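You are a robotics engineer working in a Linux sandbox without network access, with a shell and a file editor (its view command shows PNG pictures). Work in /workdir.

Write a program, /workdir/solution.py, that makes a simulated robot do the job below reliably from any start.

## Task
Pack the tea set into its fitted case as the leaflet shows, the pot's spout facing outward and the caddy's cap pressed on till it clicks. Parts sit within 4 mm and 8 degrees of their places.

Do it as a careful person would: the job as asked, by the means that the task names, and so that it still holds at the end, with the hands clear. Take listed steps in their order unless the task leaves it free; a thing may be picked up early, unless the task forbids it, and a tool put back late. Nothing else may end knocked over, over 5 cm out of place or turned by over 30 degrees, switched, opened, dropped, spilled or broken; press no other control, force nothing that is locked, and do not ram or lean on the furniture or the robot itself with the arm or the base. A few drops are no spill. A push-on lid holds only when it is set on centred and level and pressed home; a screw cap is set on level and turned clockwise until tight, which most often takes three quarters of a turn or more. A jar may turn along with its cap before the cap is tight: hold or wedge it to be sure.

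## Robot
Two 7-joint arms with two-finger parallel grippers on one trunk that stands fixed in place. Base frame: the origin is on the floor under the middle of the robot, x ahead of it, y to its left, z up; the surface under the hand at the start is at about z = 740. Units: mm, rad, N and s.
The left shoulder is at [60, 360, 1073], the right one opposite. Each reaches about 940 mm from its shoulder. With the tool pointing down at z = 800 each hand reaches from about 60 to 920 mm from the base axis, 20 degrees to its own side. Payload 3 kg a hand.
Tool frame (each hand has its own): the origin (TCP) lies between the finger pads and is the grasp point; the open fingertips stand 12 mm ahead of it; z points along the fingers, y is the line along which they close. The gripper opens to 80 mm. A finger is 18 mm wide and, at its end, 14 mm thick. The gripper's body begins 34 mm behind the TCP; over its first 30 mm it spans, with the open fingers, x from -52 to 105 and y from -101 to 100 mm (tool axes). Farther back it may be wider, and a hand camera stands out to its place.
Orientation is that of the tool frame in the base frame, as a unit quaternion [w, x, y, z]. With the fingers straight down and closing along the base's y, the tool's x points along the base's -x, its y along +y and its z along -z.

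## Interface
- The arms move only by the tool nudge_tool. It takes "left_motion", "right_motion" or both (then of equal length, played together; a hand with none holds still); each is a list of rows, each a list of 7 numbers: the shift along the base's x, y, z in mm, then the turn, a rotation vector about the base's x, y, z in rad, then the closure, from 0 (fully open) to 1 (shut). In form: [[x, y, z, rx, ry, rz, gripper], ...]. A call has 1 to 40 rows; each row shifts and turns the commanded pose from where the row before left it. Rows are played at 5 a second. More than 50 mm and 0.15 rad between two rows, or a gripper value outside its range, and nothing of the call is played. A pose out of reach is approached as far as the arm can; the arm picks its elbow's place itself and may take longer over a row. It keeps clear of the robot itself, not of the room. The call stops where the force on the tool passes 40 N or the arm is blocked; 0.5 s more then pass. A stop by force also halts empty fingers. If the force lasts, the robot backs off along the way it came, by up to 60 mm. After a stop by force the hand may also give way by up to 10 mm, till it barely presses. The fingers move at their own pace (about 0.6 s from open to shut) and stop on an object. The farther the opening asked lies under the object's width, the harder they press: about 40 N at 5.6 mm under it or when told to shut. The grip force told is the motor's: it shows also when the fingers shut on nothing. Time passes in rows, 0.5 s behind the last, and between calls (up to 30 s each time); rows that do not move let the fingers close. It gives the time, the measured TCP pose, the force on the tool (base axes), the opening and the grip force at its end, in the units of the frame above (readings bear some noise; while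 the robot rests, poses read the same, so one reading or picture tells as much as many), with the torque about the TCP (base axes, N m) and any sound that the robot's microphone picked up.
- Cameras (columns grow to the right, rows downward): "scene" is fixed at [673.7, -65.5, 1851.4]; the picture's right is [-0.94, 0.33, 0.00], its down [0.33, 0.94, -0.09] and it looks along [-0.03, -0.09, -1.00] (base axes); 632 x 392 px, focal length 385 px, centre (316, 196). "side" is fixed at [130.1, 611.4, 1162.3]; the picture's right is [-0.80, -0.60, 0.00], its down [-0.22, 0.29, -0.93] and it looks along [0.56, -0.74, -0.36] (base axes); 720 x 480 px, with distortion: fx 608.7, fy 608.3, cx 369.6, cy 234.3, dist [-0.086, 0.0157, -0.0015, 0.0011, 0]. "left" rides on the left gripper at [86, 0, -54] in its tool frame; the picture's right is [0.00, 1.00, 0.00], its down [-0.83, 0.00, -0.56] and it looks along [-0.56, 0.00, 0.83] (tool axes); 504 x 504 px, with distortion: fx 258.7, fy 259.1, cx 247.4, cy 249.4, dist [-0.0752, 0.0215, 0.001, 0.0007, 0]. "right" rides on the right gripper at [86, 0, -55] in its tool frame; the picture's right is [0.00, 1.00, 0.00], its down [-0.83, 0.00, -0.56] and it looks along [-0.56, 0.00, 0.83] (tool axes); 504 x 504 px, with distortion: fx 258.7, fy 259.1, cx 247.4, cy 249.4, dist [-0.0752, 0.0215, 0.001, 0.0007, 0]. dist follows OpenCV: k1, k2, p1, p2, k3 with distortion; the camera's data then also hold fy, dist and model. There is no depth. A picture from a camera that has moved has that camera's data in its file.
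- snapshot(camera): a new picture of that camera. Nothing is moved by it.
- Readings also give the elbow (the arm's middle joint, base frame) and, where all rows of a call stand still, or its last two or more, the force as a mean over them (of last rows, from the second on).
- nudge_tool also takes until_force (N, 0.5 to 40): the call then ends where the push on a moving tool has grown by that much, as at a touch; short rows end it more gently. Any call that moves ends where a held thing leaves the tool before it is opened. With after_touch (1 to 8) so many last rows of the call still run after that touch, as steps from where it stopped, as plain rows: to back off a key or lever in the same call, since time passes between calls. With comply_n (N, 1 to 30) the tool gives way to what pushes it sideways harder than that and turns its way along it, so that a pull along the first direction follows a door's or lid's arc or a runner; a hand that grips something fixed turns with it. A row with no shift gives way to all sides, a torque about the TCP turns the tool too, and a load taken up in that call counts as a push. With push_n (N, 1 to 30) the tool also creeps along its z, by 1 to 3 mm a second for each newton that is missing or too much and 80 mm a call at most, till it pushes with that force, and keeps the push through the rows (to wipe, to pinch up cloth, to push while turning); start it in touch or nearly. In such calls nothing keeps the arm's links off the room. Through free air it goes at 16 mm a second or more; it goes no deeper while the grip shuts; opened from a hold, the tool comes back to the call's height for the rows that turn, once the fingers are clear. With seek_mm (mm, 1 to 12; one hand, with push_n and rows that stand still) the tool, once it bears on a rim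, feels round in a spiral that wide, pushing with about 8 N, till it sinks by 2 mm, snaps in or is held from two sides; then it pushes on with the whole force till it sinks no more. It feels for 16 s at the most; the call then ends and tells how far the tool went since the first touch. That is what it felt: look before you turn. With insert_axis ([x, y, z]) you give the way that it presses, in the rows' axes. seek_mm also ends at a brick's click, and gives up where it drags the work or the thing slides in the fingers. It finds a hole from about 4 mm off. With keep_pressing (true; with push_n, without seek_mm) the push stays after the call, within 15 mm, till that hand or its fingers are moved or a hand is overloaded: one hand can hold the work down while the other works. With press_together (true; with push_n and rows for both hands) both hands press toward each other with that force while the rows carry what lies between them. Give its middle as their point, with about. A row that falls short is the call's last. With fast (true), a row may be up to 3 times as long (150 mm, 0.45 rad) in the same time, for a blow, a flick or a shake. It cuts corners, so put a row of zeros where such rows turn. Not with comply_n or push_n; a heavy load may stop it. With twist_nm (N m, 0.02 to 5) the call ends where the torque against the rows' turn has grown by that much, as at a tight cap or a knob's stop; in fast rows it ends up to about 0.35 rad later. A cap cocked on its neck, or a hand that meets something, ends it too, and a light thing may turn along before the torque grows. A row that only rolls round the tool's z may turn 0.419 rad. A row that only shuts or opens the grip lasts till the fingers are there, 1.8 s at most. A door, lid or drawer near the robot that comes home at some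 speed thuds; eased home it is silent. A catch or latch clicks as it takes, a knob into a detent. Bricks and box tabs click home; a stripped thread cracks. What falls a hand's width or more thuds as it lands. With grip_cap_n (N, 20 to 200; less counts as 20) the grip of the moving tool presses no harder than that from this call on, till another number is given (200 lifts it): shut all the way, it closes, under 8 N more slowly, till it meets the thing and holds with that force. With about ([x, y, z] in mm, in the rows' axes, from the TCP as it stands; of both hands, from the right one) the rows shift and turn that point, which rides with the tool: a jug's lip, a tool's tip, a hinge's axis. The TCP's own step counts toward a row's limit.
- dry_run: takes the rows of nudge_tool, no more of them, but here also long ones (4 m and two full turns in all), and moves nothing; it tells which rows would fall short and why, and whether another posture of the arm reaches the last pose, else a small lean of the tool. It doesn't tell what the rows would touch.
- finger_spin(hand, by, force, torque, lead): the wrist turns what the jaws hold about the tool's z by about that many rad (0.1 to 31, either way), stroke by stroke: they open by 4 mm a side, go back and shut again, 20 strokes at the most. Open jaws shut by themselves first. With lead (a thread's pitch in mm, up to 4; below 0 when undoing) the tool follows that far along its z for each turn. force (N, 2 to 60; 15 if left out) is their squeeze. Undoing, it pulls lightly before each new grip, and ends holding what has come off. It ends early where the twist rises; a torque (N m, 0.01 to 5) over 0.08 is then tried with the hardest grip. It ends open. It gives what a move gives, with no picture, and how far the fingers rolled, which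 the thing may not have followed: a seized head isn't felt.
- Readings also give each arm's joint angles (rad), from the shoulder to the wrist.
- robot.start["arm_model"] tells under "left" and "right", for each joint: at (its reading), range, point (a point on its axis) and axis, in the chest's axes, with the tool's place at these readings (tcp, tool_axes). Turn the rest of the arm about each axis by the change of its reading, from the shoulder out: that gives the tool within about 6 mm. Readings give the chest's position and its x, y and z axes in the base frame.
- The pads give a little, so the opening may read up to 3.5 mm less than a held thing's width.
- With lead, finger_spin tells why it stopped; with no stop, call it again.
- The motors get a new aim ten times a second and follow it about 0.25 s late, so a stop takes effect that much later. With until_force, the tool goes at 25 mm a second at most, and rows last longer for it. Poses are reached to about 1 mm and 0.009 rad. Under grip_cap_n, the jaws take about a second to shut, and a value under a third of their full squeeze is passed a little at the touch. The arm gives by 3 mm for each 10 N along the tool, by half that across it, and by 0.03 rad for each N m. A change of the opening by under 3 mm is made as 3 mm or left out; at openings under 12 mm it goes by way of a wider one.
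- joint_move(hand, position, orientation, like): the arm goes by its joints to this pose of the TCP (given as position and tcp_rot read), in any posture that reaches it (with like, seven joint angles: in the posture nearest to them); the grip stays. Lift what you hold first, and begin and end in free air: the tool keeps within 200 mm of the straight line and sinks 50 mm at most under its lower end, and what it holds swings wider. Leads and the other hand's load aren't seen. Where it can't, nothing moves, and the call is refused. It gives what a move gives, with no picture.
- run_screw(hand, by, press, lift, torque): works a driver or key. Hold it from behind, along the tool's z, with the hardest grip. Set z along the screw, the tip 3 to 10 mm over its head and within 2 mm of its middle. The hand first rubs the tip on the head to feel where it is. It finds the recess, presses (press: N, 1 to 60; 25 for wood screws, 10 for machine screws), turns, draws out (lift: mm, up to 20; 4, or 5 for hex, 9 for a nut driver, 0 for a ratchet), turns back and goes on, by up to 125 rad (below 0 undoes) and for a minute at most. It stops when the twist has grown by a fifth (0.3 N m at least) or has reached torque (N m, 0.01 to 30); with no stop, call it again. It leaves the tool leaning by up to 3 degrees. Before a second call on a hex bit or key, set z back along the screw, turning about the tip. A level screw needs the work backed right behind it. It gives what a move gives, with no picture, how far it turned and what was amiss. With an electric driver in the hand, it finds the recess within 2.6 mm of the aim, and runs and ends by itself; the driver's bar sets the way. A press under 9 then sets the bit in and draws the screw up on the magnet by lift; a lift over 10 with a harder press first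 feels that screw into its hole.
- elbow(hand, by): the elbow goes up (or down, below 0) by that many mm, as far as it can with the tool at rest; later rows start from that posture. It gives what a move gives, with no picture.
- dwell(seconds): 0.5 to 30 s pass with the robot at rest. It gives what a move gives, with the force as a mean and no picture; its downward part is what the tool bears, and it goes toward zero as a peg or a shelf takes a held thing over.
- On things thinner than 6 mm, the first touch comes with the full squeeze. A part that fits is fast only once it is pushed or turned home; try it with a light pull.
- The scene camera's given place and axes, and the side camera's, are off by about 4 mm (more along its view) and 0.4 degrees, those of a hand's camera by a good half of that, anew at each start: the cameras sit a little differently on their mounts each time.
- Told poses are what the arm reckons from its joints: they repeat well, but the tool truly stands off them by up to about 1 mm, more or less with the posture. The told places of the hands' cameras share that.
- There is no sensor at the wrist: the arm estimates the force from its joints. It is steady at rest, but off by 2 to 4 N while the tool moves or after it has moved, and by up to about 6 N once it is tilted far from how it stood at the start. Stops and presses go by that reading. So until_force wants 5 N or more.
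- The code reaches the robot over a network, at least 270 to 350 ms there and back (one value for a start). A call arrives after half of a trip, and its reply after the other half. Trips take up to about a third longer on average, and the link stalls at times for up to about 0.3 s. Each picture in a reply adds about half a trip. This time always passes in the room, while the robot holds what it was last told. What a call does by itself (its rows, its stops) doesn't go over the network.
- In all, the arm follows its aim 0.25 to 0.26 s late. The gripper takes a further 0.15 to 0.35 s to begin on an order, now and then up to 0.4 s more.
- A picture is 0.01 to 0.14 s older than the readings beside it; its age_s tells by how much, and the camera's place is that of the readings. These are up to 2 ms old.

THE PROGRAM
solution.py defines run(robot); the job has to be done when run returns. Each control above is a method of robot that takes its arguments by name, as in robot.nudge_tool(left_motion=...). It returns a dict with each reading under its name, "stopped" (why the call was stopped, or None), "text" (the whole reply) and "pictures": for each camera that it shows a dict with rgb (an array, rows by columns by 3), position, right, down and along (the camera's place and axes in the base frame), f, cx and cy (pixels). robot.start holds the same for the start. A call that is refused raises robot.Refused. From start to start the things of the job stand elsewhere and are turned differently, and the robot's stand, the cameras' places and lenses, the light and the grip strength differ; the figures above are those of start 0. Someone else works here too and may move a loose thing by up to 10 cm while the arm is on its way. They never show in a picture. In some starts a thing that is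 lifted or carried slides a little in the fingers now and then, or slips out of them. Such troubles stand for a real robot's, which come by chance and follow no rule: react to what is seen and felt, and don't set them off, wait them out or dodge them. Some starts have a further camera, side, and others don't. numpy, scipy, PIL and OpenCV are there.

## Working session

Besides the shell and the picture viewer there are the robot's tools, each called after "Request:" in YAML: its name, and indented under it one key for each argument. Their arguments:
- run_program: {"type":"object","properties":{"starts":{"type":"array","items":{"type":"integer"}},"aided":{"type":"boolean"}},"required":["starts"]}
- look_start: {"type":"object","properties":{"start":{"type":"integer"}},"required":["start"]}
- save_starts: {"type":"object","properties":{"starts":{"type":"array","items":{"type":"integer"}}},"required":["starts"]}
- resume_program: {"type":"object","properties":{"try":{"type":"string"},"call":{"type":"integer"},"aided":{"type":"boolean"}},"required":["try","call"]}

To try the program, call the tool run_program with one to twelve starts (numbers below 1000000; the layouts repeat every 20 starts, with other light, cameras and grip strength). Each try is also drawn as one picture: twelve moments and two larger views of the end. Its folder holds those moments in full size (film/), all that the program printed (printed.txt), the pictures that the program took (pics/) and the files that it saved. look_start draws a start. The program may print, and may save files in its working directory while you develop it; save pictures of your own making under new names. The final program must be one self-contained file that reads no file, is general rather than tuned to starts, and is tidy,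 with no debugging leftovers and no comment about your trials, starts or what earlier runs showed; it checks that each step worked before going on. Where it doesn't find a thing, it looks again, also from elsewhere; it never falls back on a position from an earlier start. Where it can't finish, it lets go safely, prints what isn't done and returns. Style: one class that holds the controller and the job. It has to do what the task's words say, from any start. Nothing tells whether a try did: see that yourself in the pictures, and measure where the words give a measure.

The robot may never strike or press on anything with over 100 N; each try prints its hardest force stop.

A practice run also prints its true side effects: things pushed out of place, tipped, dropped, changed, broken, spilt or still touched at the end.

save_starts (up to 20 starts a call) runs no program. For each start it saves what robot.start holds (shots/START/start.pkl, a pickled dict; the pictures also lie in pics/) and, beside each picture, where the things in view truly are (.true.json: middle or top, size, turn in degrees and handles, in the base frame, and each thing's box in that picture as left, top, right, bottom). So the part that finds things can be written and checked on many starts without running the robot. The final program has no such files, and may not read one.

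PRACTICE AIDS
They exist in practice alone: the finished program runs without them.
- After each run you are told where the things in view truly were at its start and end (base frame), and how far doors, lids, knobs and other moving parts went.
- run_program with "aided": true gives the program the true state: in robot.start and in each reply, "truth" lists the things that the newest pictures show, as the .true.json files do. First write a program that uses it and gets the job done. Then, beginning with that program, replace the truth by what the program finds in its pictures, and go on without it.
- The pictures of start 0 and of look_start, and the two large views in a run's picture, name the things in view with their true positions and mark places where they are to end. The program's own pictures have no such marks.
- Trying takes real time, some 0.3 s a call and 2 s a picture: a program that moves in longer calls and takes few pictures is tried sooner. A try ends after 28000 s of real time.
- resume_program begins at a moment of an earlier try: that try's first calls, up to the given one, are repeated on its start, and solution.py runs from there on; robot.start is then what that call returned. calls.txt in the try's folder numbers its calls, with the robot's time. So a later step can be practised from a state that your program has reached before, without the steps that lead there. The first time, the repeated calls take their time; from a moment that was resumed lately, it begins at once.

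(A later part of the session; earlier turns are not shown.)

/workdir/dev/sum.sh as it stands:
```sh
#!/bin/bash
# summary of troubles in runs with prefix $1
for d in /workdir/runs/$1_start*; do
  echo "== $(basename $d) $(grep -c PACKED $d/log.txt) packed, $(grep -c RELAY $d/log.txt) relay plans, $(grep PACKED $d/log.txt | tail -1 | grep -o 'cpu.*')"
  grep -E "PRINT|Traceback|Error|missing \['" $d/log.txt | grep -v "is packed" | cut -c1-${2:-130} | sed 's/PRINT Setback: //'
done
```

Request:
run_program:
  starts: [0,1,4,10,11,12,13,15,16,17,18,19]
  aided: true

```text
start 0: the program ran to its end; ended at 1045 s after 579 calls; force stops 0; side effects: none; picture: runs/025_start0/film.png
truly, at the start (base frame, mm): small clay pot middle [778.0, 90.0, 775.0], turned 31.0 degrees; steel infuser middle [762.0, 208.0, 768.0], turned -157.0 degrees; clay pot lid middle [678.0, 50.0, 761.0], turned -90.0 degrees; pale green serving jug middle [765.0, -355.0, 778.0], turned -90.0 degrees; bamboo sieve middle [685.0, -525.0, 760.0], turned -90.0 degrees; blue tea caddy middle [770.0, -558.0, 779.0], turned 150.0 degrees; pale green tasting cup middle [675.0, 140.0, 767.0], turned -90.0 degrees; pale green tasting cup middle [685.0, 225.0, 767.0], turned -90.0 degrees; pale green tasting cup middle [680.0, -355.0, 767.0], turned -90.0 degrees; pale green tasting cup middle [685.0, -440.0, 767.0], turned -90.0 degrees; square bamboo saucer middle [595.0, 55.0, 753.0], turned -96.0 degrees; square bamboo saucer middle [590.0, 140.0, 753.0], turned -92.0 degrees; square bamboo saucer middle [568.0, 231.0, 753.0], turned -17.0 degrees; square bamboo saucer middle [595.0, -355.0, 753.0], turned -84.0 degrees; bamboo tongs middle [615.0, -481.0, 756.0],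 turned -90.0 degrees; bamboo pot brush middle [572.0, -480.0, 756.0], turned -90.0 degrees
truly, at the end (base frame, mm): small clay pot middle [725.0, -74.0, 785.0], turned -89.0 degrees; steel infuser middle [725.0, -73.0, 800.0], turned -172.0 degrees; clay pot lid middle [725.0, -73.0, 824.0], turned -91.0 degrees; pale green serving jug middle [725.0, -178.0, 788.0], turned -89.0 degrees; bamboo sieve middle [726.0, -177.0, 815.0], turned -89.0 degrees; blue tea caddy middle [726.0, -250.0, 789.0], turned 171.0 degrees; pale green tasting cup middle [655.0, -115.0, 787.0], turned -89.0 degrees; pale green tasting cup middle [654.0, -48.0, 787.0], turned -96.0 degrees; pale green tasting cup middle [655.0, -114.0, 777.0], turned -107.0 degrees; pale green tasting cup middle [654.0, -48.0, 777.0], turned -91.0 degrees; square bamboo saucer middle [654.0, -217.0, 763.0], turned -180.0 degrees; square bamboo saucer middle [655.0, -218.0, 779.0], turned -179.0 degrees; square bamboo saucer middle [654.0, -218.0, 787.0], turned -90.0 degrees; square bamboo saucer middle [655.0, -218.0, 771.0], turned -180.0 degrees; bamboo tongs middle [598.0, -83.0, 782.0], turned -90.0 degrees; bamboo pot brush middle [598.0, -221.0, 782.0], turned -89.0 degrees
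The tea set is packed.

start 1: the program ran to its end; ended at 1199 s after 632 calls; force stops 0; side effects: none; picture: runs/025_start1/film.png
truly, at the start (base frame, mm): small clay pot middle [660.0, 295.0, 775.0], turned -82.0 degrees; steel infuser middle [692.0, 448.0, 768.0], turned -95.0 degrees; clay pot lid middle [578.0, 250.0, 761.0], turned -90.0 degrees; pale green serving jug middle [665.0, -155.0, 778.0], turned -90.0 degrees; bamboo sieve middle [580.0, -364.0, 760.0], turned 3.0 degrees; blue tea caddy middle [662.0, -349.0, 779.0], turned 147.0 degrees; pale green tasting cup middle [575.0, 340.0, 767.0], turned -90.0 degrees; pale green tasting cup middle [610.0, 421.0, 767.0], turned -176.0 degrees; pale green tasting cup middle [580.0, -155.0, 767.0], turned -90.0 degrees; pale green tasting cup middle [585.0, -240.0, 767.0], turned -90.0 degrees; square bamboo saucer middle [495.0, 255.0, 753.0], turned -96.0 degrees; square bamboo saucer middle [490.0, 340.0, 753.0], turned -92.0 degrees; square bamboo saucer middle [497.0, 449.0, 753.0], turned -166.0 degrees; square bamboo saucer middle [495.0, -155.0, 753.0], turned -84.0 degrees; bamboo tongs middle [367.0, -333.0, 747.0], turned -107.0 degrees; bamboo pot brush middle [472.0, -280.0, 756.0], turned -90.0 degrees
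truly, at the end (base frame, mm): small clay pot middle [625.0, 124.0, 785.0], turned -90.0 degrees; steel infuser middle [625.0, 125.0, 800.0], turned -96.0 degrees; clay pot lid middle [625.0, 125.0, 824.0], turned -89.0 degrees; pale green serving jug middle [625.0, 23.0, 788.0], turned -92.0 degrees; bamboo sieve middle [624.0, 22.0, 815.0], turned 0.0 degrees; blue tea caddy middle [625.0, -50.0, 789.0], turned 145.0 degrees; pale green tasting cup middle [554.0, 152.0, 777.0], turned -83.0 degrees; pale green tasting cup middle [555.0, 152.0, 787.0], turned 176.0 degrees; pale green tasting cup middle [554.0, 87.0, 777.0], turned -84.0 degrees; pale green tasting cup middle [554.0, 86.0, 787.0], turned -82.0 degrees; square bamboo saucer middle [553.0, -18.0, 787.0], turned 0.0 degrees; square bamboo saucer middle [554.0, -18.0, 779.0], turned -90.0 degrees; square bamboo saucer middle [553.0, -18.0, 763.0], turned -180.0 degrees; square bamboo saucer middle [553.0, -18.0, 771.0], turned -180.0 degrees; bamboo tongs middle [498.0, 118.0, 782.0], turned -90.0 degrees; bamboo pot brush middle [498.0, -19.0, 782.0], turned -89.0 degrees
The tea set is packed.

start 4: the program ran to its end; ended at 2215 s after 1174 calls; force stops 0; side effects: none; picture: runs/025_start4/film.png
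truly, at the start (base frame, mm): small clay pot middle [710.0, 145.0, 775.0], turned -82.0 degrees; steel infuser middle [739.0, 292.0, 768.0], turned 103.0 degrees; clay pot lid middle [628.0, 100.0, 761.0], turned -90.0 degrees; pale green serving jug middle [715.0, -305.0, 778.0], turned -90.0 degrees; bamboo sieve middle [635.0, -475.0, 760.0], turned -90.0 degrees; blue tea caddy middle [716.0, -538.0, 775.0], turned -72.0 degrees; pale green tasting cup middle [625.0, 190.0, 767.0], turned -90.0 degrees; pale green tasting cup middle [635.0, 313.0, 767.0], turned 111.0 degrees; pale green tasting cup middle [630.0, -305.0, 767.0], turned -90.0 degrees; pale green tasting cup middle [580.0, -376.0, 767.0], turned 177.0 degrees; square bamboo saucer middle [545.0, 105.0, 753.0], turned -96.0 degrees; square bamboo saucer middle [349.0, 259.0, 744.0], turned 166.0 degrees; square bamboo saucer middle [545.0, 275.0, 753.0], turned -88.0 degrees; square bamboo saucer middle [545.0, -305.0, 753.0], turned -84.0 degrees; bamboo tongs middle [595.0, -602.0, 747.0], turned 142.0 degrees; bamboo pot brush middle [522.0, -430.0, 756.0], turned -90.0 degrees
truly, at the end (base frame, mm): small clay pot middle [675.0, -25.0, 785.0], turned -90.0 degrees; steel infuser middle [675.0, -25.0, 800.0], turned 99.0 degrees; clay pot lid middle [675.0, -25.0, 824.0], turned -95.0 degrees; pale green serving jug middle [673.0, -128.0, 788.0], turned -88.0 degrees; bamboo sieve middle [673.0, -127.0, 815.0], turned -110.0 degrees; blue tea caddy middle [673.0, -201.0, 789.0], turned -74.0 degrees; pale green tasting cup middle [603.0, 3.0, 777.0], turned -94.0 degrees; pale green tasting cup middle [603.0, 3.0, 787.0], turned 104.0 degrees; pale green tasting cup middle [603.0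, -62.0, 777.0], turned -82.0 degrees; pale green tasting cup middle [604.0, -63.0, 787.0], turned -179.0 degrees; square bamboo saucer middle [602.0, -168.0, 763.0], turned 179.0 degrees; square bamboo saucer middle [601.0, -167.0, 771.0], turned -1.0 degrees; square bamboo saucer middle [601.0, -168.0, 779.0], turned 179.0 degrees; square bamboo saucer middle [629.0, -493.0, 753.0], turned 136.0 degrees; bamboo tongs middle [595.0, -602.0, 747.0], turned 142.0 degrees; bamboo pot brush middle [523.0, -430.0, 756.0], turned -90.0 degrees
Not packed: saucer, tongs, brush.

start 10: the program ran to its end; ended at 1210 s after 655 calls; force stops 0; side effects: none; picture: runs/025_start10/film.png
truly, at the start (base frame, mm): small clay pot middle [660.0, 295.0, 775.0], turned -82.0 degrees; steel infuser middle [746.0, 442.0, 759.0], turned 88.0 degrees; clay pot lid middle [578.0, 250.0, 761.0], turned -90.0 degrees; pale green serving jug middle [665.0, -155.0, 778.0], turned -90.0 degrees; bamboo sieve middle [599.0, -358.0, 760.0], turned -166.0 degrees; blue tea caddy middle [670.0, -325.0, 779.0], turned -90.0 degrees; pale green tasting cup middle [575.0, 340.0, 767.0], turned -90.0 degrees; pale green tasting cup middle [576.0, 450.0, 767.0], turned 152.0 degrees; pale green tasting cup middle [580.0, -155.0, 767.0], turned -90.0 degrees; pale green tasting cup middle [603.0, -234.0, 767.0], turned -2.0 degrees; square bamboo saucer middle [495.0, 255.0, 753.0], turned -96.0 degrees; square bamboo saucer middle [490.0, 340.0, 753.0], turned -92.0 degrees; square bamboo saucer middle [428.0, 434.0, 749.0], turned 71.0 degrees; square bamboo saucer middle [495.0, -155.0, 753.0], turned -84.0 degrees; bamboo tongs middle [515.0, -281.0, 756.0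], turned -90.0 degrees; bamboo pot brush middle [472.0, -280.0, 756.0], turned -90.0 degrees
truly, at the end (base frame, mm): small clay pot middle [625.0, 125.0, 785.0], turned -90.0 degrees; steel infuser middle [624.0, 125.0, 800.0], turned 102.0 degrees; clay pot lid middle [624.0, 124.0, 824.0], turned -91.0 degrees; pale green serving jug middle [625.0, 22.0, 788.0], turned -90.0 degrees; bamboo sieve middle [624.0, 22.0, 815.0], turned -157.0 degrees; blue tea caddy middle [625.0, -51.0, 789.0], turned -90.0 degrees; pale green tasting cup middle [554.0, 151.0, 777.0], turned -99.0 degrees; pale green tasting cup middle [554.0, 151.0, 787.0], turned 143.0 degrees; pale green tasting cup middle [554.0, 87.0, 777.0], turned -101.0 degrees; pale green tasting cup middle [554.0, 87.0, 787.0], turned 5.0 degrees; square bamboo saucer middle [554.0, -18.0, 779.0], turned 0.0 degrees; square bamboo saucer middle [553.0, -18.0, 771.0], turned -90.0 degrees; square bamboo saucer middle [553.0, -18.0, 787.0], turned 90.0 degrees; square bamboo saucer middle [553.0, -18.0, 763.0], turned -180.0 degrees; bamboo tongs middle [498.0, 117.0, 782.0], turned -91.0 degrees; bamboo pot brush middle [496.0, -20.0, 782.0], turned -90.0 degrees
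The tea set is packed.

start 11: the program ran to its end; ended at 1081 s after 575 calls; force stops 0; side effects: none; picture: runs/025_start11/film.png
truly, at the start (base frame, mm): small clay pot middle [685.0, 184.0, 775.0], turned 75.0 degrees; steel infuser middle [699.0, 303.0, 768.0], turned 175.0 degrees; clay pot lid middle [578.0, 150.0, 761.0], turned -90.0 degrees; pale green serving jug middle [679.0, -243.0, 778.0], turned -77.0 degrees; bamboo sieve middle [585.0, -425.0, 760.0], turned -90.0 degrees; blue tea caddy middle [670.0, -425.0, 779.0], turned -90.0 degrees; pale green tasting cup middle [575.0, 240.0, 767.0], turned -90.0 degrees; pale green tasting cup middle [613.0, 342.0, 767.0], turned -5.0 degrees; pale green tasting cup middle [580.0, -255.0, 767.0], turned -90.0 degrees; pale green tasting cup middle [585.0, -340.0, 767.0], turned -90.0 degrees; square bamboo saucer middle [495.0, 155.0, 753.0], turned -96.0 degrees; square bamboo saucer middle [490.0, 240.0, 753.0], turned -92.0 degrees; square bamboo saucer middle [521.0, 324.0, 753.0], turned 127.0 degrees; square bamboo saucer middle [495.0, -255.0, 753.0], turned -84.0 degrees; bamboo tongs middle [515.0, -381.0, 756.0], turned -90.0 degrees; bamboo pot brush middle [472.0, -380.0, 756.0], turned -90.0 degrees
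truly, at the end (base frame, mm): small clay pot middle [625.0, 25.0, 785.0], turned -90.0 degrees; steel infuser middle [625.0, 25.0, 800.0], turned 176.0 degrees; clay pot lid middle [626.0, 25.0, 824.0], turned -90.0 degrees; pale green serving jug middle [624.0, -78.0, 788.0], turned -89.0 degrees; bamboo sieve middle [625.0, -79.0, 815.0], turned -76.0 degrees; blue tea caddy middle [624.0, -151.0, 789.0], turned -86.0 degrees; pale green tasting cup middle [554.0, 53.0, 777.0], turned -85.0 degrees; pale green tasting cup middle [554.0, -13.0, 787.0], turned -18.0 degrees; pale green tasting cup middle [554.0, -14.0, 777.0], turned -89.0 degrees; pale green tasting cup middle [554.0, 53.0, 787.0], turned -85.0 degrees; square bamboo saucer middle [553.0, -118.0, 771.0], turned 180.0 degrees; square bamboo saucer middle [553.0, -118.0, 787.0], turned -90.0 degrees; square bamboo saucer middle [553.0, -119.0, 779.0], turned 180.0 degrees; square bamboo saucer middle [553.0, -119.0, 763.0], turned 179.0 degrees; bamboo tongs middle [496.0, 18.0, 782.0], turned -88.0 degrees; bamboo pot brush middle [497.0, -119.0, 782.0], turned -91.0 degrees
The tea set is packed.

start 12: the program ran to its end; ended at 1193 s after 612 calls; force stops 0; side effects: none; picture: runs/025_start12/film.png
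truly, at the start (base frame, mm): small clay pot middle [728.0, 126.0, 775.0], turned 69.0 degrees; steel infuser middle [739.0, 230.0, 768.0], turned 50.0 degrees; clay pot lid middle [628.0, 100.0, 761.0], turned -90.0 degrees; pale green serving jug middle [715.0, -305.0, 778.0], turned -90.0 degrees; bamboo sieve middle [660.0, -501.0, 760.0], turned 16.0 degrees; blue tea caddy middle [740.0, -450.0, 779.0], turned 176.0 degrees; pale green tasting cup middle [625.0, 190.0, 767.0], turned -90.0 degrees; pale green tasting cup middle [635.0, 275.0, 767.0], turned -90.0 degrees; pale green tasting cup middle [630.0, -305.0, 767.0], turned -90.0 degrees; pale green tasting cup middle [594.0, -408.0, 767.0], turned 157.0 degrees; square bamboo saucer middle [545.0, 105.0, 753.0], turned -96.0 degrees; square bamboo saucer middle [540.0, 190.0, 753.0], turned -92.0 degrees; square bamboo saucer middle [506.0, 312.0, 753.0], turned 152.0 degrees; square bamboo saucer middle [545.0, -305.0, 753.0], turned -84.0 degrees; bamboo tongs middle [401.0, -482.0, 747.0], turned 116.0 degrees; bamboo pot brush middle [522.0, -430.0, 756.0], turned -90.0 degrees
truly, at the end (base frame, mm): small clay pot middle [676.0, -25.0, 785.0], turned -90.0 degrees; steel infuser middle [677.0, -25.0, 800.0], turned 47.0 degrees; clay pot lid middle [677.0, -25.0, 824.0], turned -92.0 degrees; pale green serving jug middle [675.0, -128.0, 788.0], turned -91.0 degrees; bamboo sieve middle [675.0, -128.0, 815.0], turned 13.0 degrees; blue tea caddy middle [676.0, -199.0, 789.0], turned -174.0 degrees; pale green tasting cup middle [604.0, 1.0, 777.0], turned -100.0 degrees; pale green tasting cup middle [604.0, 2.0, 787.0], turned -96.0 degrees; pale green tasting cup middle [604.0,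 -64.0, 777.0], turned -86.0 degrees; pale green tasting cup middle [604.0, -64.0, 787.0], turned 175.0 degrees; square bamboo saucer middle [604.0, -168.0, 787.0], turned -180.0 degrees; square bamboo saucer middle [604.0, -168.0, 771.0], turned 0.0 degrees; square bamboo saucer middle [603.0, -168.0, 779.0], turned 180.0 degrees; square bamboo saucer middle [603.0, -168.0, 763.0], turned -180.0 degrees; bamboo tongs middle [545.0, -32.0, 782.0], turned -88.0 degrees; bamboo pot brush middle [548.0, -170.0, 782.0], turned -90.0 degrees
The tea set is packed.

start 13: the program ran to its end; ended at 1225 s after 643 calls; force stops 0; side effects: none; picture: runs/025_start13/film.png
truly, at the start (base frame, mm): small clay pot middle [660.0, 145.0, 775.0], turned -82.0 degrees; steel infuser middle [744.0, 241.0, 759.0], turned 54.0 degrees; clay pot lid middle [578.0, 100.0, 761.0], turned -90.0 degrees; pale green serving jug middle [678.0, -288.0, 778.0], turned -6.0 degrees; bamboo sieve middle [600.0, -495.0, 760.0], turned -161.0 degrees; blue tea caddy middle [709.0, -483.0, 779.0], turned 96.0 degrees; pale green tasting cup middle [575.0, 190.0, 767.0], turned -90.0 degrees; pale green tasting cup middle [604.0, 299.0, 767.0], turned -108.0 degrees; pale green tasting cup middle [580.0, -305.0, 767.0], turned -90.0 degrees; pale green tasting cup middle [585.0, -390.0, 767.0], turned -90.0 degrees; square bamboo saucer middle [495.0, 105.0, 753.0], turned -96.0 degrees; square bamboo saucer middle [490.0, 190.0, 753.0], turned -92.0 degrees; square bamboo saucer middle [508.0, 299.0, 753.0], turned 57.0 degrees; square bamboo saucer middle [495.0, -305.0, 753.0], turned -84.0 degrees; bamboo tongs middle [370.0, -471.0, 747.0], turned -131.0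 degrees; bamboo pot brush middle [472.0, -430.0, 756.0], turned -90.0 degrees
truly, at the end (base frame, mm): small clay pot middle [625.0, -25.0, 785.0], turned -90.0 degrees; steel infuser middle [625.0, -25.0, 800.0], turned 55.0 degrees; clay pot lid middle [625.0, -25.0, 824.0], turned -89.0 degrees; pale green serving jug middle [625.0, -128.0, 788.0], turned -91.0 degrees; bamboo sieve middle [625.0, -127.0, 815.0], turned -142.0 degrees; blue tea caddy middle [625.0, -200.0, 789.0], turned 102.0 degrees; pale green tasting cup middle [554.0, 2.0, 777.0], turned -86.0 degrees; pale green tasting cup middle [553.0, -64.0, 787.0], turned -113.0 degrees; pale green tasting cup middle [554.0, -64.0, 777.0], turned -90.0 degrees; pale green tasting cup middle [553.0, 2.0, 787.0], turned -80.0 degrees; square bamboo saucer middle [553.0, -168.0, 763.0], turned 180.0 degrees; square bamboo saucer middle [554.0, -168.0, 779.0], turned 180.0 degrees; square bamboo saucer middle [554.0, -168.0, 787.0], turned 0.0 degrees; square bamboo saucer middle [554.0, -168.0, 771.0], turned 180.0 degrees; bamboo tongs middle [496.0, -32.0, 782.0], turned -90.0 degrees; bamboo pot brush middle [497.0, -170.0, 782.0], turned -91.0 degrees
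The tea set is packed.

start 15: the program ran to its end; ended at 1672 s after 841 calls; force stops 0; side effects: none; picture: runs/025_start15/film.png
truly, at the start (base frame, mm): small clay pot middle [760.0, 195.0, 775.0], turned -82.0 degrees; steel infuser middle [755.0, 363.0, 768.0], turned 33.0 degrees; clay pot lid middle [678.0, 150.0, 761.0], turned -90.0 degrees; pale green serving jug middle [765.0, -255.0, 778.0], turned -90.0 degrees; bamboo sieve middle [693.0, -467.0, 760.0], turned 6.0 degrees; blue tea caddy middle [779.0, -460.0, 779.0], turned -57.0 degrees; pale green tasting cup middle [675.0, 240.0, 767.0], turned -90.0 degrees; pale green tasting cup middle [749.0, 291.0, 767.0], turned -6.0 degrees; pale green tasting cup middle [680.0, -255.0, 767.0], turned -90.0 degrees; pale green tasting cup middle [627.0, -354.0, 767.0], turned 72.0 degrees; square bamboo saucer middle [595.0, 155.0, 753.0], turned -96.0 degrees; square bamboo saucer middle [590.0, 240.0, 753.0], turned -92.0 degrees; square bamboo saucer middle [595.0, 325.0, 753.0], turned -88.0 degrees; square bamboo saucer middle [595.0, -255.0, 753.0], turned -84.0 degrees; bamboo tongs middle [546.0, -468.0, 756.0], turned -3.0 degrees; bamboo pot brush middle [572.0, -380.0, 756.0], turned -90.0 degrees
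truly, at the end (base frame, mm): small clay pot middle [726.0, 25.0, 785.0], turned -90.0 degrees; steel infuser middle [726.0, 25.0, 800.0], turned 32.0 degrees; clay pot lid middle [726.0, 24.0, 824.0], turned -86.0 degrees; pale green serving jug middle [724.0, -78.0, 788.0], turned -89.0 degrees; bamboo sieve middle [724.0, -77.0, 815.0], turned 7.0 degrees; blue tea caddy middle [724.0, -150.0, 789.0], turned -56.0 degrees; pale green tasting cup middle [654.0, 52.0, 777.0], turned -91.0 degrees; pale green tasting cup middle [653.0, 52.0, 787.0], turned -3.0 degrees; pale green tasting cup middle [654.0, -15.0, 777.0], turned -88.0 degrees; pale green tasting cup middle [654.0, -16.0, 787.0], turned 73.0 degrees; square bamboo saucer middle [654.0, -118.0, 787.0], turned 0.0 degrees; square bamboo saucer middle [654.0, -119.0, 771.0], turned 0.0 degrees; square bamboo saucer middle [653.0, -118.0, 779.0], turned -90.0 degrees; square bamboo saucer middle [653.0, -119.0, 763.0], turned 180.0 degrees; bamboo tongs middle [463.0, -174.0, 747.0], turned 45.0 degrees; bamboo pot brush middle [572.0, -380.0, 756.0], turned -90.0 degrees
Not packed: tongs, brush.

start 16: the program ran to its end; ended at 1061 s after 580 calls; force stops 0; side effects: none; picture: runs/025_start16/film.png
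truly, at the start (base frame, mm): small clay pot middle [743.0, 283.0, 775.0], turned -42.0 degrees; steel infuser middle [720.0, 375.0, 768.0], turned -90.0 degrees; clay pot lid middle [628.0, 200.0, 761.0], turned -90.0 degrees; pale green serving jug middle [715.0, -205.0, 778.0], turned -90.0 degrees; bamboo sieve middle [628.0, -388.0, 760.0], turned 135.0 degrees; blue tea caddy middle [715.0, -359.0, 779.0], turned 124.0 degrees; pale green tasting cup middle [625.0, 290.0, 767.0], turned -90.0 degrees; pale green tasting cup middle [646.0, 410.0, 767.0], turned -59.0 degrees; pale green tasting cup middle [630.0, -205.0, 767.0], turned -90.0 degrees; pale green tasting cup middle [635.0, -290.0, 767.0], turned -90.0 degrees; square bamboo saucer middle [545.0, 205.0, 753.0], turned -96.0 degrees; square bamboo saucer middle [540.0, 290.0, 753.0], turned -92.0 degrees; square bamboo saucer middle [538.0, 409.0, 753.0], turned 121.0 degrees; square bamboo saucer middle [545.0, -205.0, 753.0], turned -84.0 degrees; bamboo tongs middle [565.0, -331.0, 756.0], turned -90.0 degrees; bamboo pot brush middle [522.0, -330.0, 756.0], turned -90.0 degrees
truly, at the end (base frame, mm): small clay pot middle [675.0, 75.0, 785.0], turned -90.0 degrees; steel infuser middle [675.0, 75.0, 800.0], turned -88.0 degrees; clay pot lid middle [675.0, 74.0, 824.0], turned -90.0 degrees; pale green serving jug middle [675.0, -29.0, 788.0], turned -91.0 degrees; bamboo sieve middle [675.0, -27.0, 815.0], turned -177.0 degrees; blue tea caddy middle [676.0, -101.0, 789.0], turned 129.0 degrees; pale green tasting cup middle [605.0, 101.0, 777.0], turned -95.0 degrees; pale green tasting cup middle [605.0, 101.0, 787.0], turned -56.0 degrees; pale green tasting cup middle [605.0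, 36.0, 777.0], turned -77.0 degrees; pale green tasting cup middle [604.0, 36.0, 787.0], turned -85.0 degrees; square bamboo saucer middle [604.0, -67.0, 787.0], turned 1.0 degrees; square bamboo saucer middle [604.0, -68.0, 779.0], turned -90.0 degrees; square bamboo saucer middle [604.0, -69.0, 771.0], turned -180.0 degrees; square bamboo saucer middle [604.0, -68.0, 763.0], turned -179.0 degrees; bamboo tongs middle [548.0, 67.0, 782.0], turned -91.0 degrees; bamboo pot brush middle [546.0, -70.0, 782.0], turned -90.0 degrees
The tea set is packed.

start 17: the program ran to its end; ended at 1098 s after 595 calls; force stops 0; side effects: none; picture: runs/025_start17/film.png
truly, at the start (base frame, mm): small clay pot middle [687.0, 235.0, 775.0], turned -7.0 degrees; steel infuser middle [677.0, 320.0, 768.0], turned 124.0 degrees; clay pot lid middle [578.0, 200.0, 761.0], turned -90.0 degrees; pale green serving jug middle [680.0, -223.0, 778.0], turned 10.0 degrees; bamboo sieve middle [585.0, -375.0, 760.0], turned -90.0 degrees; blue tea caddy middle [695.0, -410.0, 779.0], turned 66.0 degrees; pale green tasting cup middle [575.0, 290.0, 767.0], turned -90.0 degrees; pale green tasting cup middle [595.0, 364.0, 767.0], turned 178.0 degrees; pale green tasting cup middle [580.0, -205.0, 767.0], turned -90.0 degrees; pale green tasting cup middle [571.0, -286.0, 767.0], turned -103.0 degrees; square bamboo saucer middle [495.0, 205.0, 753.0], turned -96.0 degrees; square bamboo saucer middle [490.0, 290.0, 753.0], turned -92.0 degrees; square bamboo saucer middle [426.0, 391.0, 749.0], turned 22.0 degrees; square bamboo saucer middle [495.0, -205.0, 753.0], turned -84.0 degrees; bamboo tongs middle [515.0, -331.0, 756.0], turned -90.0 degrees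; bamboo pot brush middle [472.0, -330.0, 756.0], turned -90.0 degrees
truly, at the end (base frame, mm): small clay pot middle [625.0, 75.0, 785.0], turned -90.0 degrees; steel infuser middle [626.0, 75.0, 800.0], turned 114.0 degrees; clay pot lid middle [627.0, 75.0, 824.0], turned -91.0 degrees; pale green serving jug middle [625.0, -28.0, 788.0], turned -90.0 degrees; bamboo sieve middle [625.0, -28.0, 815.0], turned -90.0 degrees; blue tea caddy middle [626.0, -100.0, 789.0], turned 72.0 degrees; pale green tasting cup middle [554.0, 102.0, 777.0], turned -93.0 degrees; pale green tasting cup middle [554.0, 102.0, 787.0], turned 169.0 degrees; pale green tasting cup middle [555.0, 36.0, 777.0], turned -103.0 degrees; pale green tasting cup middle [554.0, 35.0, 787.0], turned -79.0 degrees; square bamboo saucer middle [553.0, -68.0, 787.0], turned 0.0 degrees; square bamboo saucer middle [554.0, -68.0, 779.0], turned -90.0 degrees; square bamboo saucer middle [554.0, -69.0, 771.0], turned 0.0 degrees; square bamboo saucer middle [554.0, -68.0, 763.0], turned 180.0 degrees; bamboo tongs middle [496.0, 68.0, 782.0], turned -90.0 degrees; bamboo pot brush middle [498.0, -69.0, 782.0], turned -89.0 degrees
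The tea set is packed.

start 18: the program ran to its end; ended at 1186 s after 607 calls; force stops 0; side effects: none; picture: runs/025_start18/film.png
truly, at the start (base frame, mm): small clay pot middle [764.0, 259.0, 775.0], turned -92.0 degrees; steel infuser middle [762.0, 405.0, 759.0], turned -178.0 degrees; clay pot lid middle [678.0, 150.0, 761.0], turned -90.0 degrees; pale green serving jug middle [765.0, -255.0, 778.0], turned -90.0 degrees; bamboo sieve middle [677.0, -447.0, 760.0], turned 2.0 degrees; blue tea caddy middle [782.0, -395.0, 779.0], turned -87.0 degrees; pale green tasting cup middle [675.0, 240.0, 767.0], turned -90.0 degrees; pale green tasting cup middle [693.0, 341.0, 767.0], turned 175.0 degrees; pale green tasting cup middle [680.0, -255.0, 767.0], turned -90.0 degrees; pale green tasting cup middle [697.0, -335.0, 767.0], turned 72.0 degrees; square bamboo saucer middle [595.0, 155.0, 753.0], turned -96.0 degrees; square bamboo saucer middle [590.0, 240.0, 753.0], turned -92.0 degrees; square bamboo saucer middle [429.0, 338.0, 744.0], turned 156.0 degrees; square bamboo saucer middle [595.0, -255.0, 753.0], turned -84.0 degrees; bamboo tongs middle [615.0, -381.0, 756.0], turned -90.0 degrees; bamboo pot brush middle [572.0, -380.0, 756.0], turned -90.0 degrees
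truly, at the end (base frame, mm): small clay pot middle [726.0, 24.0, 785.0], turned -90.0 degrees; steel infuser middle [726.0, 25.0, 800.0], turned 168.0 degrees; clay pot lid middle [727.0, 25.0, 824.0], turned -88.0 degrees; pale green serving jug middle [725.0, -78.0, 788.0], turned -90.0 degrees; bamboo sieve middle [725.0, -78.0, 815.0], turned 12.0 degrees; blue tea caddy middle [725.0, -150.0, 789.0], turned -78.0 degrees; pale green tasting cup middle [654.0, 52.0, 777.0], turned -84.0 degrees; pale green tasting cup middle [654.0, 52.0, 787.0], turned 173.0 degrees; pale green tasting cup middle [653.0, -14.0, 777.0], turned -90.0 degrees; pale green tasting cup middle [652.0, -14.0, 787.0], turned 73.0 degrees; square bamboo saucer middle [654.0, -118.0, 771.0], turned 180.0 degrees; square bamboo saucer middle [653.0, -118.0, 787.0], turned -90.0 degrees; square bamboo saucer middle [654.0, -118.0, 779.0], turned 180.0 degrees; square bamboo saucer middle [654.0, -118.0, 763.0], turned -180.0 degrees; bamboo tongs middle [598.0, 18.0, 782.0], turned -90.0 degrees; bamboo pot brush middle [597.0, -120.0, 782.0], turned -91.0 degrees
The tea set is packed.

start 19: the program ran to its end; ended at 1855 s after 971 calls; force stops 1, the hardest at 40 N; side effects: none; picture: runs/025_start19/film.png
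truly, at the start (base frame, mm): small clay pot middle [730.0, 173.0, 775.0], turned 173.0 degrees; steel infuser middle [701.0, 316.0, 768.0], turned -5.0 degrees; clay pot lid middle [628.0, 100.0, 761.0], turned -90.0 degrees; pale green serving jug middle [724.0, -317.0, 778.0], turned -52.0 degrees; bamboo sieve middle [749.0, -486.0, 760.0], turned -97.0 degrees; blue tea caddy middle [509.0, -423.0, 779.0], turned -109.0 degrees; pale green tasting cup middle [625.0, 190.0, 767.0], turned -90.0 degrees; pale green tasting cup middle [615.0, 279.0, 767.0], turned 20.0 degrees; pale green tasting cup middle [630.0, -305.0, 767.0], turned -90.0 degrees; pale green tasting cup middle [635.0, -390.0, 767.0], turned -90.0 degrees; square bamboo saucer middle [545.0, 105.0, 753.0], turned -96.0 degrees; square bamboo saucer middle [540.0, 190.0, 753.0], turned -92.0 degrees; square bamboo saucer middle [479.0, 270.0, 749.0], turned 21.0 degrees; square bamboo saucer middle [545.0, -305.0, 753.0], turned -84.0 degrees; bamboo tongs middle [565.0, -431.0, 756.0], turned -90.0 degrees; bamboo pot brush middle [606.0, -531.0, 747.0], turned -1.0 degrees
truly, at the end (base frame, mm): small clay pot middle [675.0, -25.0, 785.0], turned -90.0 degrees; steel infuser middle [675.0, -25.0, 800.0], turned -9.0 degrees; clay pot lid middle [676.0, -26.0, 824.0], turned -89.0 degrees; pale green serving jug middle [674.0, -127.0, 788.0], turned -93.0 degrees; bamboo sieve middle [673.0, -128.0, 815.0], turned -104.0 degrees; blue tea caddy middle [676.0, -200.0, 789.0], turned -114.0 degrees; pale green tasting cup middle [605.0, 1.0, 777.0], turned -96.0 degrees; pale green tasting cup middle [605.0, 2.0, 787.0], turned 19.0 degrees; pale green tasting cup middle [604.0,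 -64.0, 777.0], turned -85.0 degrees; pale green tasting cup middle [603.0, -65.0, 787.0], turned -89.0 degrees; square bamboo saucer middle [604.0, -168.0, 787.0], turned -180.0 degrees; square bamboo saucer middle [603.0, -168.0, 771.0], turned 180.0 degrees; square bamboo saucer middle [603.0, -168.0, 779.0], turned 0.0 degrees; square bamboo saucer middle [603.0, -168.0, 763.0], turned 180.0 degrees; bamboo tongs middle [547.0, -32.0, 782.0], turned -90.0 degrees; bamboo pot brush middle [595.0, -587.0, 747.0], turned 0.0 degrees
Not packed: brush.
```

```bash
cd /workdir; dev/sum.sh 025 120 | awk '/^==/ {n=0} {n++; if (n<=14) print}'
```

```text
== 025_start0 17 packed, 0 relay plans, cpu 88
== 025_start1 17 packed, 2 relay plans, cpu 93
== 025_start10 17 packed, 3 relay plans, cpu 110
== 025_start11 17 packed, 0 relay plans, cpu 83
== 025_start12 17 packed, 3 relay plans, cpu 113
 732.9 the cup is not where it was.
== 025_start13 17 packed, 3 relay plans, cpu 107
== 025_start15 15 packed, 31 relay plans, cpu 118
1671.9 PRINT Not packed: tongs, brush.
== 025_start16 17 packed, 0 relay plans, cpu 83
== 025_start17 17 packed, 2 relay plans, cpu 103
== 025_start18 17 packed, 2 relay plans, cpu 101
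== 025_start19 16 packed, 29 relay plans, cpu 104
  26.0 the right camera does not show the case clearly.
 419.2 the infuser slipped out of the fingers.
 446.9 the infuser is not where it was.
1101.8 the tongs slipped out of the fingers.
1854.8 PRINT Not packed: brush.
== 025_start4 14 packed, 27 relay plans, cpu 127
 814.7 the saucer slipped out of the fingers.
 863.3 the saucer slipped out of the fingers.
 913.5 the saucer slipped out of the fingers.
 969.1 the saucer slipped out of the fingers.
1081.8 the saucer is not where it was.
1135.4 the saucer slipped out of the fingers.
1191.2 the saucer slipped out of the fingers.
1369.5 the right hand was held up on its way.
1441.6 the right hand was held up on its way.
1602.9 the right hand was held up on its way.
1678.3 the right hand was held up on its way.
1755.5 the right hand was held up on its way.
1830.7 the right hand was held up on its way.
```

```bash
cd /workdir; grep -A200 "PACKED 15" runs/025_start15/log.txt | grep -E "plan|dry|PRINT" | cut -c1-210 | head -24; echo; grep -A200 "PACKED 16" runs/025_start19/log.txt | grep -E "plan|dry|PRINT|stop" | cut -c1-210 | head -16; grep -B3 -A3 "right camera" runs/025_start19/log.txt | cut -c1-250
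```

```text
1018.0 plan 15 tongs right RELAY [ 462.3 -174.8  741.2] c6.0 lean 0 0 tilt 0 0 w12 open 28 head -2 45 call 516
1030.4 plan 15 tongs right RELAY [ 462.3 -174.8  741.2] c4.3 lean 8 0 tilt 8 0 w14 open 30 head -3 45 call 523
1068.0 plan 15 tongs right RELAY [ 462.3 -174.8  741.2] c2.4 lean 0 0 tilt 0 0 w14 open 30 head 45 45 call 541
1080.1 plan 15 tongs right RELAY [ 462.3 -174.8  741.2] c2.4 lean 0 0 tilt 0 0 w14 open 30 head 45 45 call 547
1113.1 plan 15 tongs right RELAY [ 462.3 -174.8  741.2] c2.4 lean 0 0 tilt 0 0 w14 open 30 head 45 45 call 564
1125.2 plan 15 tongs right RELAY [ 462.3 -174.8  741.2] c2.4 lean 0 0 tilt 0 0 w14 open 30 head 45 45 call 570
1158.5 plan 15 tongs right RELAY [ 462.3 -174.8  741.2] c2.4 lean 0 0 tilt 0 0 w14 open 30 head 45 45 call 587
1171.4 plan 15 tongs right RELAY [ 462.3 -174.8  741.2] c2.4 lean 0 0 tilt 0 0 w14 open 30 head 45 45 call 593
1205.4 plan 15 tongs right RELAY [ 462.3 -174.8  741.2] c2.4 lean 0 0 tilt 0 0 w14 open 30 head 45 45 call 610
1218.4 plan 15 tongs right RELAY [ 462.3 -174.8  741.2] c2.4 lean 0 0 tilt 0 0 w14 open 30 head 45 45 call 616
1252.0 plan 15 tongs right RELAY [ 462.3 -174.8  741.2] c2.4 lean 0 0 tilt 0 0 w14 open 30 head 45 45 call 633
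1265.0 plan 15 tongs right RELAY [ 462.3 -174.8  741.2] c2.4 lean 0 0 tilt 0 0 w14 open 30 head 45 45 call 639
1298.7 plan 15 tongs right RELAY [ 462.3 -174.8  741.2] c2.4 lean 0 0 tilt 0 0 w14 open 30 head 45 45 call 656
1312.5 plan 15 tongs right RELAY [ 462.3 -174.8  741.2] c2.4 lean 0 0 tilt 0 0 w14 open 30 head 46 45 call 663
1346.8 plan 15 tongs right RELAY [ 462.3 -174.8  741.2] c2.3 lean 0 0 tilt 0 0 w14 open 30 head 45 45 call 680
1359.3 plan 15 tongs right RELAY [ 462.3 -174.8  741.2] c2.4 lean 0 0 tilt 0 0 w14 open 30 head 45 45 call 686
1392.8 plan 15 tongs right RELAY [ 462.3 -174.8  741.2] c2.3 lean 0 0 tilt 0 0 w14 open 30 head 45 45 call 703
1405.3 plan 15 tongs right RELAY [ 462.3 -174.8  741.2] c2.4 lean 0 0 tilt 0 0 w14 open 30 head 45 45 call 709
1438.4 plan 15 tongs right RELAY [ 462.3 -174.8  741.2] c2.4 lean 0 0 tilt 0 0 w14 open 30 head 45 45 call 726
1450.9 plan 15 tongs right RELAY [ 462.3 -174.8  741.2] c2.4 lean 0 0 tilt 0 0 w14 open 30 head 45 45 call 732
1484.3 plan 15 tongs right RELAY [ 462.3 -174.8  741.2] c2.4 lean 0 0 tilt 0 0 w14 open 30 head 45 45 call 749
1496.9 plan 15 tongs right RELAY [ 462.3 -174.8  741.2] c2.4 lean 0 0 tilt 0 0 w14 open 30 head 45 45 call 755
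1530.4 plan 15 tongs right RELAY [ 462.3 -174.8  741.2] c2.4 lean 0 0 tilt 0 0 w14 open 30 head 45 45 call 772
1543.1 plan 15 tongs right RELAY [ 462.3 -174.8  741.2] c2.4 lean 0 0 tilt 0 0 w14 open 30 head 45 45 call 778

1179.2 plan 16 brush right RELAY [ 594.  -588.7  740.8] c13.0 lean 12 0 tilt 0 12 w15 open 20 head -2 -0 call 634
1197.7 plan 16 brush right RELAY [ 594.  -588.7  740.8] c16.1 lean 23 20 tilt 0 12 w14 open 19 head -4 0 call 641
1217.7    stop 648 right stopped in row 1 (right hand): the force on the tool passed its limit at 40 N (the readings are from after the stop); the commanded pose is now the measured one [576.3, -531.7, 762.7] [
1252.7 plan 16 brush right RELAY [ 594.  -587.1  739.9] c2.3 lean 0 0 tilt 0 0 w14 open 30 head 1 0 call 671
1270.7 plan 16 brush right RELAY [ 594.  -587.1  739.9] c2.2 lean 0 0 tilt 0 0 w14 open 30 head 1 0 call 678
1303.9 plan 16 brush right RELAY [ 594.  -587.1  739.9] c2.3 lean 0 0 tilt 0 0 w14 open 30 head 0 0 call 695
1316.1 plan 16 brush right RELAY [ 594.  -587.1  739.9] c2.3 lean 0 0 tilt 0 0 w14 open 30 head -0 0 call 701
1349.8 plan 16 brush right RELAY [ 594.  -587.1  739.9] c2.3 lean 0 0 tilt 0 0 w14 open 30 head -0 0 call 718
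1362.3 plan 16 brush right RELAY [ 594.  -587.1  739.9] c2.2 lean 0 0 tilt 0 0 w14 open 30 head -0 0 call 724
1395.4 plan 16 brush right RELAY [ 594.  -587.1  739.9] c2.2 lean 0 0 tilt 0 0 w14 open 30 head -0 0 call 741
1407.8 plan 16 brush right RELAY [ 594.  -587.1  739.9] c2.2 lean 0 0 tilt 0 0 w14 open 30 head -1 0 call 747
1441.6 plan 16 brush right RELAY [ 594.  -587.1  739.9] c2.3 lean 0 0 tilt 0 0 w14 open 30 head -0 0 call 764
1453.8 plan 16 brush right RELAY [ 594.  -587.1  739.9] c2.3 lean 0 0 tilt 0 0 w14 open 30 head -0 0 call 770
1478.8    stop 783 right stopped in row 9 (right hand): the force on the tool changed by as much as was asked; the commanded pose now lies on the row's line, as far along as the tool got [593.2, -586.7, 755.6] 
1486.6 plan 16 brush right RELAY [ 594.  -587.1  739.9] c2.2 lean 0 0 tilt 0 0 w14 open 30 head -0 0 call 787
1498.8 plan 16 brush right RELAY [ 594.  -587.1  739.9] c2.3 lean 0 0 tilt 0 0 w14 open 30 head -1 0 call 793
   0.0 -- attempt at call 0
  26.0 PRINT Setback: the right camera does not show the case clearly.
  26.0 -- attempt at call 16
 121.2 found cup0.69 cup0.68 cup0.70 cup0.72 jug0.76 lid0.80 pot0.66 cap0.78 cad0.79 sau0.68 sau0.77 sau0.84 sau0.65 sie0.66 bru0.67 inf0.63 ton0.70 missing []
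 154.6 plan 0 caddy right direct c1.6 lean 0 0 tilt 0 0 w44 open 60 head 39 45 call 82
```

```bash
cd /workdir && grep -A200 "PACKED 1[01] " runs/025_start4/log.txt | grep -E "plan|dry|PRINT|stop|gap [0-9.]*$|PACKED|refound" | cut -c1-230 | head -64
```

```text
 689.3 PACKED 10 cup [-20.2 102.8 -17.7] t1.4 y-150 | truth d[-0.5 -0.   1.1] t0 y105.0 cpu 69
 695.3 plan 10 cup right direct c2.5 lean 0 0 tilt 0 0 w50 open 66 head 53 60 call 379
 699.0 plan 10 cup right direct c2.5 lean 0 0 tilt 0 0 w50 open 66 head 51 60 call 382
 715.0   gap 47.6
 741.4 PACKED 11 cup [-19.9  36.6 -17.5] t0.6 y15 | truth d[-0.9  0.4  1. ] t0 y-177.0 cpu 72
 741.4 plan 11 saucer right direct c7.5 lean 0 0 tilt 0 0 w50 open 66 head 84 -0 call 406
 746.9 plan 11 saucer right direct c7.6 lean 0 0 tilt 0 0 w50 open 66 head 84 -0 call 410
 761.7   gap 48.8
 786.5 PACKED 12 saucer [-19.3 -68.8 -28.4] t0.6 y-91 | truth d[-0.2  0.6 -0. ] t0 y180.0 cpu 73
 786.5 plan 12 saucer right direct c3.9 lean 0 0 tilt 0 0 w50 open 66 head 96 -0 call 432
 792.2 plan 12 saucer right direct c4.0 lean 0 0 tilt 0 0 w50 open 66 head 96 -0 call 435
 807.0   gap 48.8
 810.0    stop 445 right stopped in row 10 (right hand): the held thing left the tool; the commanded pose is now the measured one [568.7, -250.4, 816.4] [0.1, 1.9, 1.3] gap 38.8 []
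 814.7 PRINT Setback: the saucer slipped out of the fingers.
 828.8 refound [('saucer', '[ 555.6 -303.4  756.6] t180.0 y-7', 0.8, '| truth d[-0.4  0.6 -0.5] t180 y83.0')] []
 833.5 plan 12 saucer left direct c5.0 lean 0 0 tilt 0 0 w50 open 66 head 2 -0 call 460
 840.1 plan 12 saucer left direct c5.2 lean 0 0 tilt 0 0 w50 open 66 head 2 -0 call 464
 854.7   gap 48.8
 857.7    stop 474 left stopped in row 14 (left hand): the held thing left the tool; the commanded pose is now the measured one [577.0, 31.0, 840.1] [1.5, 1.2, 2.1] gap 24.0 []
 863.3 PRINT Setback: the saucer slipped out of the fingers.
 875.5 refound [('saucer', '[573.2  78.  758.1] t180.0 y-2', 0.91, '| truth d[-0.8 -0.   1.1] t0 y-92.0')] []
 881.6 plan 12 saucer right direct c5.3 lean 0 0 tilt 0 0 w50 open 66 head 76 -0 call 489
 890.4 plan 12 saucer right direct c5.3 lean 0 0 tilt 0 0 w50 open 66 head 76 -0 call 493
 905.0   gap 48.8
 908.0    stop 503 right stopped in row 11 (right hand): the held thing left the tool; the commanded pose is now the measured one [421.3, 136.9, 839.9] [-0.3, 0.3, 1.5] gap 0.0 ['heard: thud']
 913.5 PRINT Setback: the saucer slipped out of the fingers.
 931.5 refound [('saucer', '[400.8 168.8 740.8] t0.0 y61', 0.78, '| truth d[-1.2 -0.2  0.8] t0 y151.0')] []
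 937.1 plan 12 saucer right direct c3.9 lean 0 0 tilt 0 0 w50 open 66 head 61 -0 call 519
 946.1 plan 12 saucer right direct c4.0 lean 0 0 tilt 0 0 w50 open 66 head 60 -0 call 523
 960.7   gap 48.8
 963.8    stop 533 right stopped in row 12 (right hand): the held thing left the tool; the commanded pose is now the measured one [480.4, 34.3, 840.7] [-0.5, 1.5, 1.8] gap 0.0 []
 969.1 PRINT Setback: the saucer slipped out of the fingers.
 987.2 refound [('saucer', '[456.   75.1 740.8] t0.0 y45', 0.8, '| truth d[-1.   0.1  0.9] t0 y135.0')] []
 992.9 plan 12 saucer right direct c4.2 lean 0 0 tilt 0 0 w50 open 66 head 135 -0 call 549
1003.1 plan 12 saucer right direct c4.4 lean 0 0 tilt 0 0 w50 open 66 head 135 -0 call 553
1017.9   gap 48.8
1046.6 PACKED 13 saucer [-19.9 -68.2 -20.2] t0.4 y-90 | truth d[ 0.   0.1 -0. ] t0 y0.0 cpu 82
1060.3 plan 13 saucer left RELAY [445.9  95.5 778.8] c24.8 lean 30 84 tilt 180 66 w50 open 66 head -92 -135 call 578
1073.8 plan 13 saucer left direct c5.8 lean 0 0 tilt 0 0 w50 open 66 head -92 -0 call 586
1081.8 PRINT Setback: the saucer is not where it was.
1098.0 refound [('saucer', '[624.4  88.6 750. ] t0.0 y-1', 0.76, '| truth d[-0.6 -0.4  1.1] t0 y-90.0')] []
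1103.6 plan 13 saucer right direct c4.9 lean 0 0 tilt 0 0 w50 open 66 head 89 -0 call 603
1111.9 plan 13 saucer right direct c5.1 lean 0 0 tilt 0 0 w50 open 66 head 89 -0 call 607
1126.7   gap 48.8
1129.6    stop 617 right stopped in row 15 (right hand): the held thing left the tool; the commanded pose is now the measured one [612.1, -57.5, 851.3] [1.5, 0.5, 0.9] gap 11.0 []
1135.4 PRINT Setback: the saucer slipped out of the fingers.
1148.9 refound [('saucer', '[612.5 -25.8 805.3] t0.9 y-45', 0.76, '| truth d[-0.5  0.2  0.3] t0 y-136.0')] []
1148.9 plan 13 saucer right direct c4.2 lean 1 0 tilt 1 0 w50 open 66 head 45 -0 call 631
1169.6 plan 13 saucer right direct c8.8 lean 1 0 tilt 1 0 w50 open 55 head 44 -0 call 634
1184.2   gap 48.8
1187.2    stop 644 right stopped in row 6 (right hand): the held thing left the tool; the commanded pose is now the measured one [608.4, -90.5, 856.8] [0.0, 1.7, 0.7] gap 38.8 []
1191.2 PRINT Setback: the saucer slipped out of the fingers.
1203.8 refound [('saucer', '[611.9 -60.  804.9] t1.2 y122', 0.77, '| truth d[-0.1  0.1 -0. ] t0 y-148.0')] []
1203.8 plan 13 saucer right direct c4.7 lean 1 0 tilt 1 0 w50 open 66 head 32 -0 call 658
1222.9 plan 13 saucer right direct c4.3 lean 0 0 tilt 0 0 w50 open 66 head 32 -0 call 661
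1237.3   gap 48.8
1259.4 PACKED 14 saucer [-19.6 -68.3 -12.3] t0.4 y90 | truth d[-0.5  0.  -0.2] t0 y180.0 cpu 127
1259.4 plan 14 saucer right RELAY [ 628.5 -402.6  774.5] c52.2 lean 0 54 tilt 180 126 w50 open 66 head 83 90 call 683
1273.6 plan 14 saucer right RELAY [ 628.5 -402.6  780.7] c52.9 lean 0 54 tilt 180 126 w65 open 80 head 128 90 call 690
1294.2   gap 63.2
1330.2 refound [('saucer', '[ 627.9 -420.7  756.7] t180.0 y45', 0.78, '| truth d[-0.1  0.3 -0.4] t180 y45.0')] []
1330.2 plan 14 saucer right RELAY [ 628.5 -474.2  782.7] c51.3 lean 0 66 tilt 180 114 w65 open 80 head 90 90 call 720
1345.6 plan 14 saucer right RELAY [ 628.5 -474.2  782.7] c51.3 lean 0 66 tilt 180 114 w65 open 80 head 90 90 call 727
1363.0   gap 63.2
```

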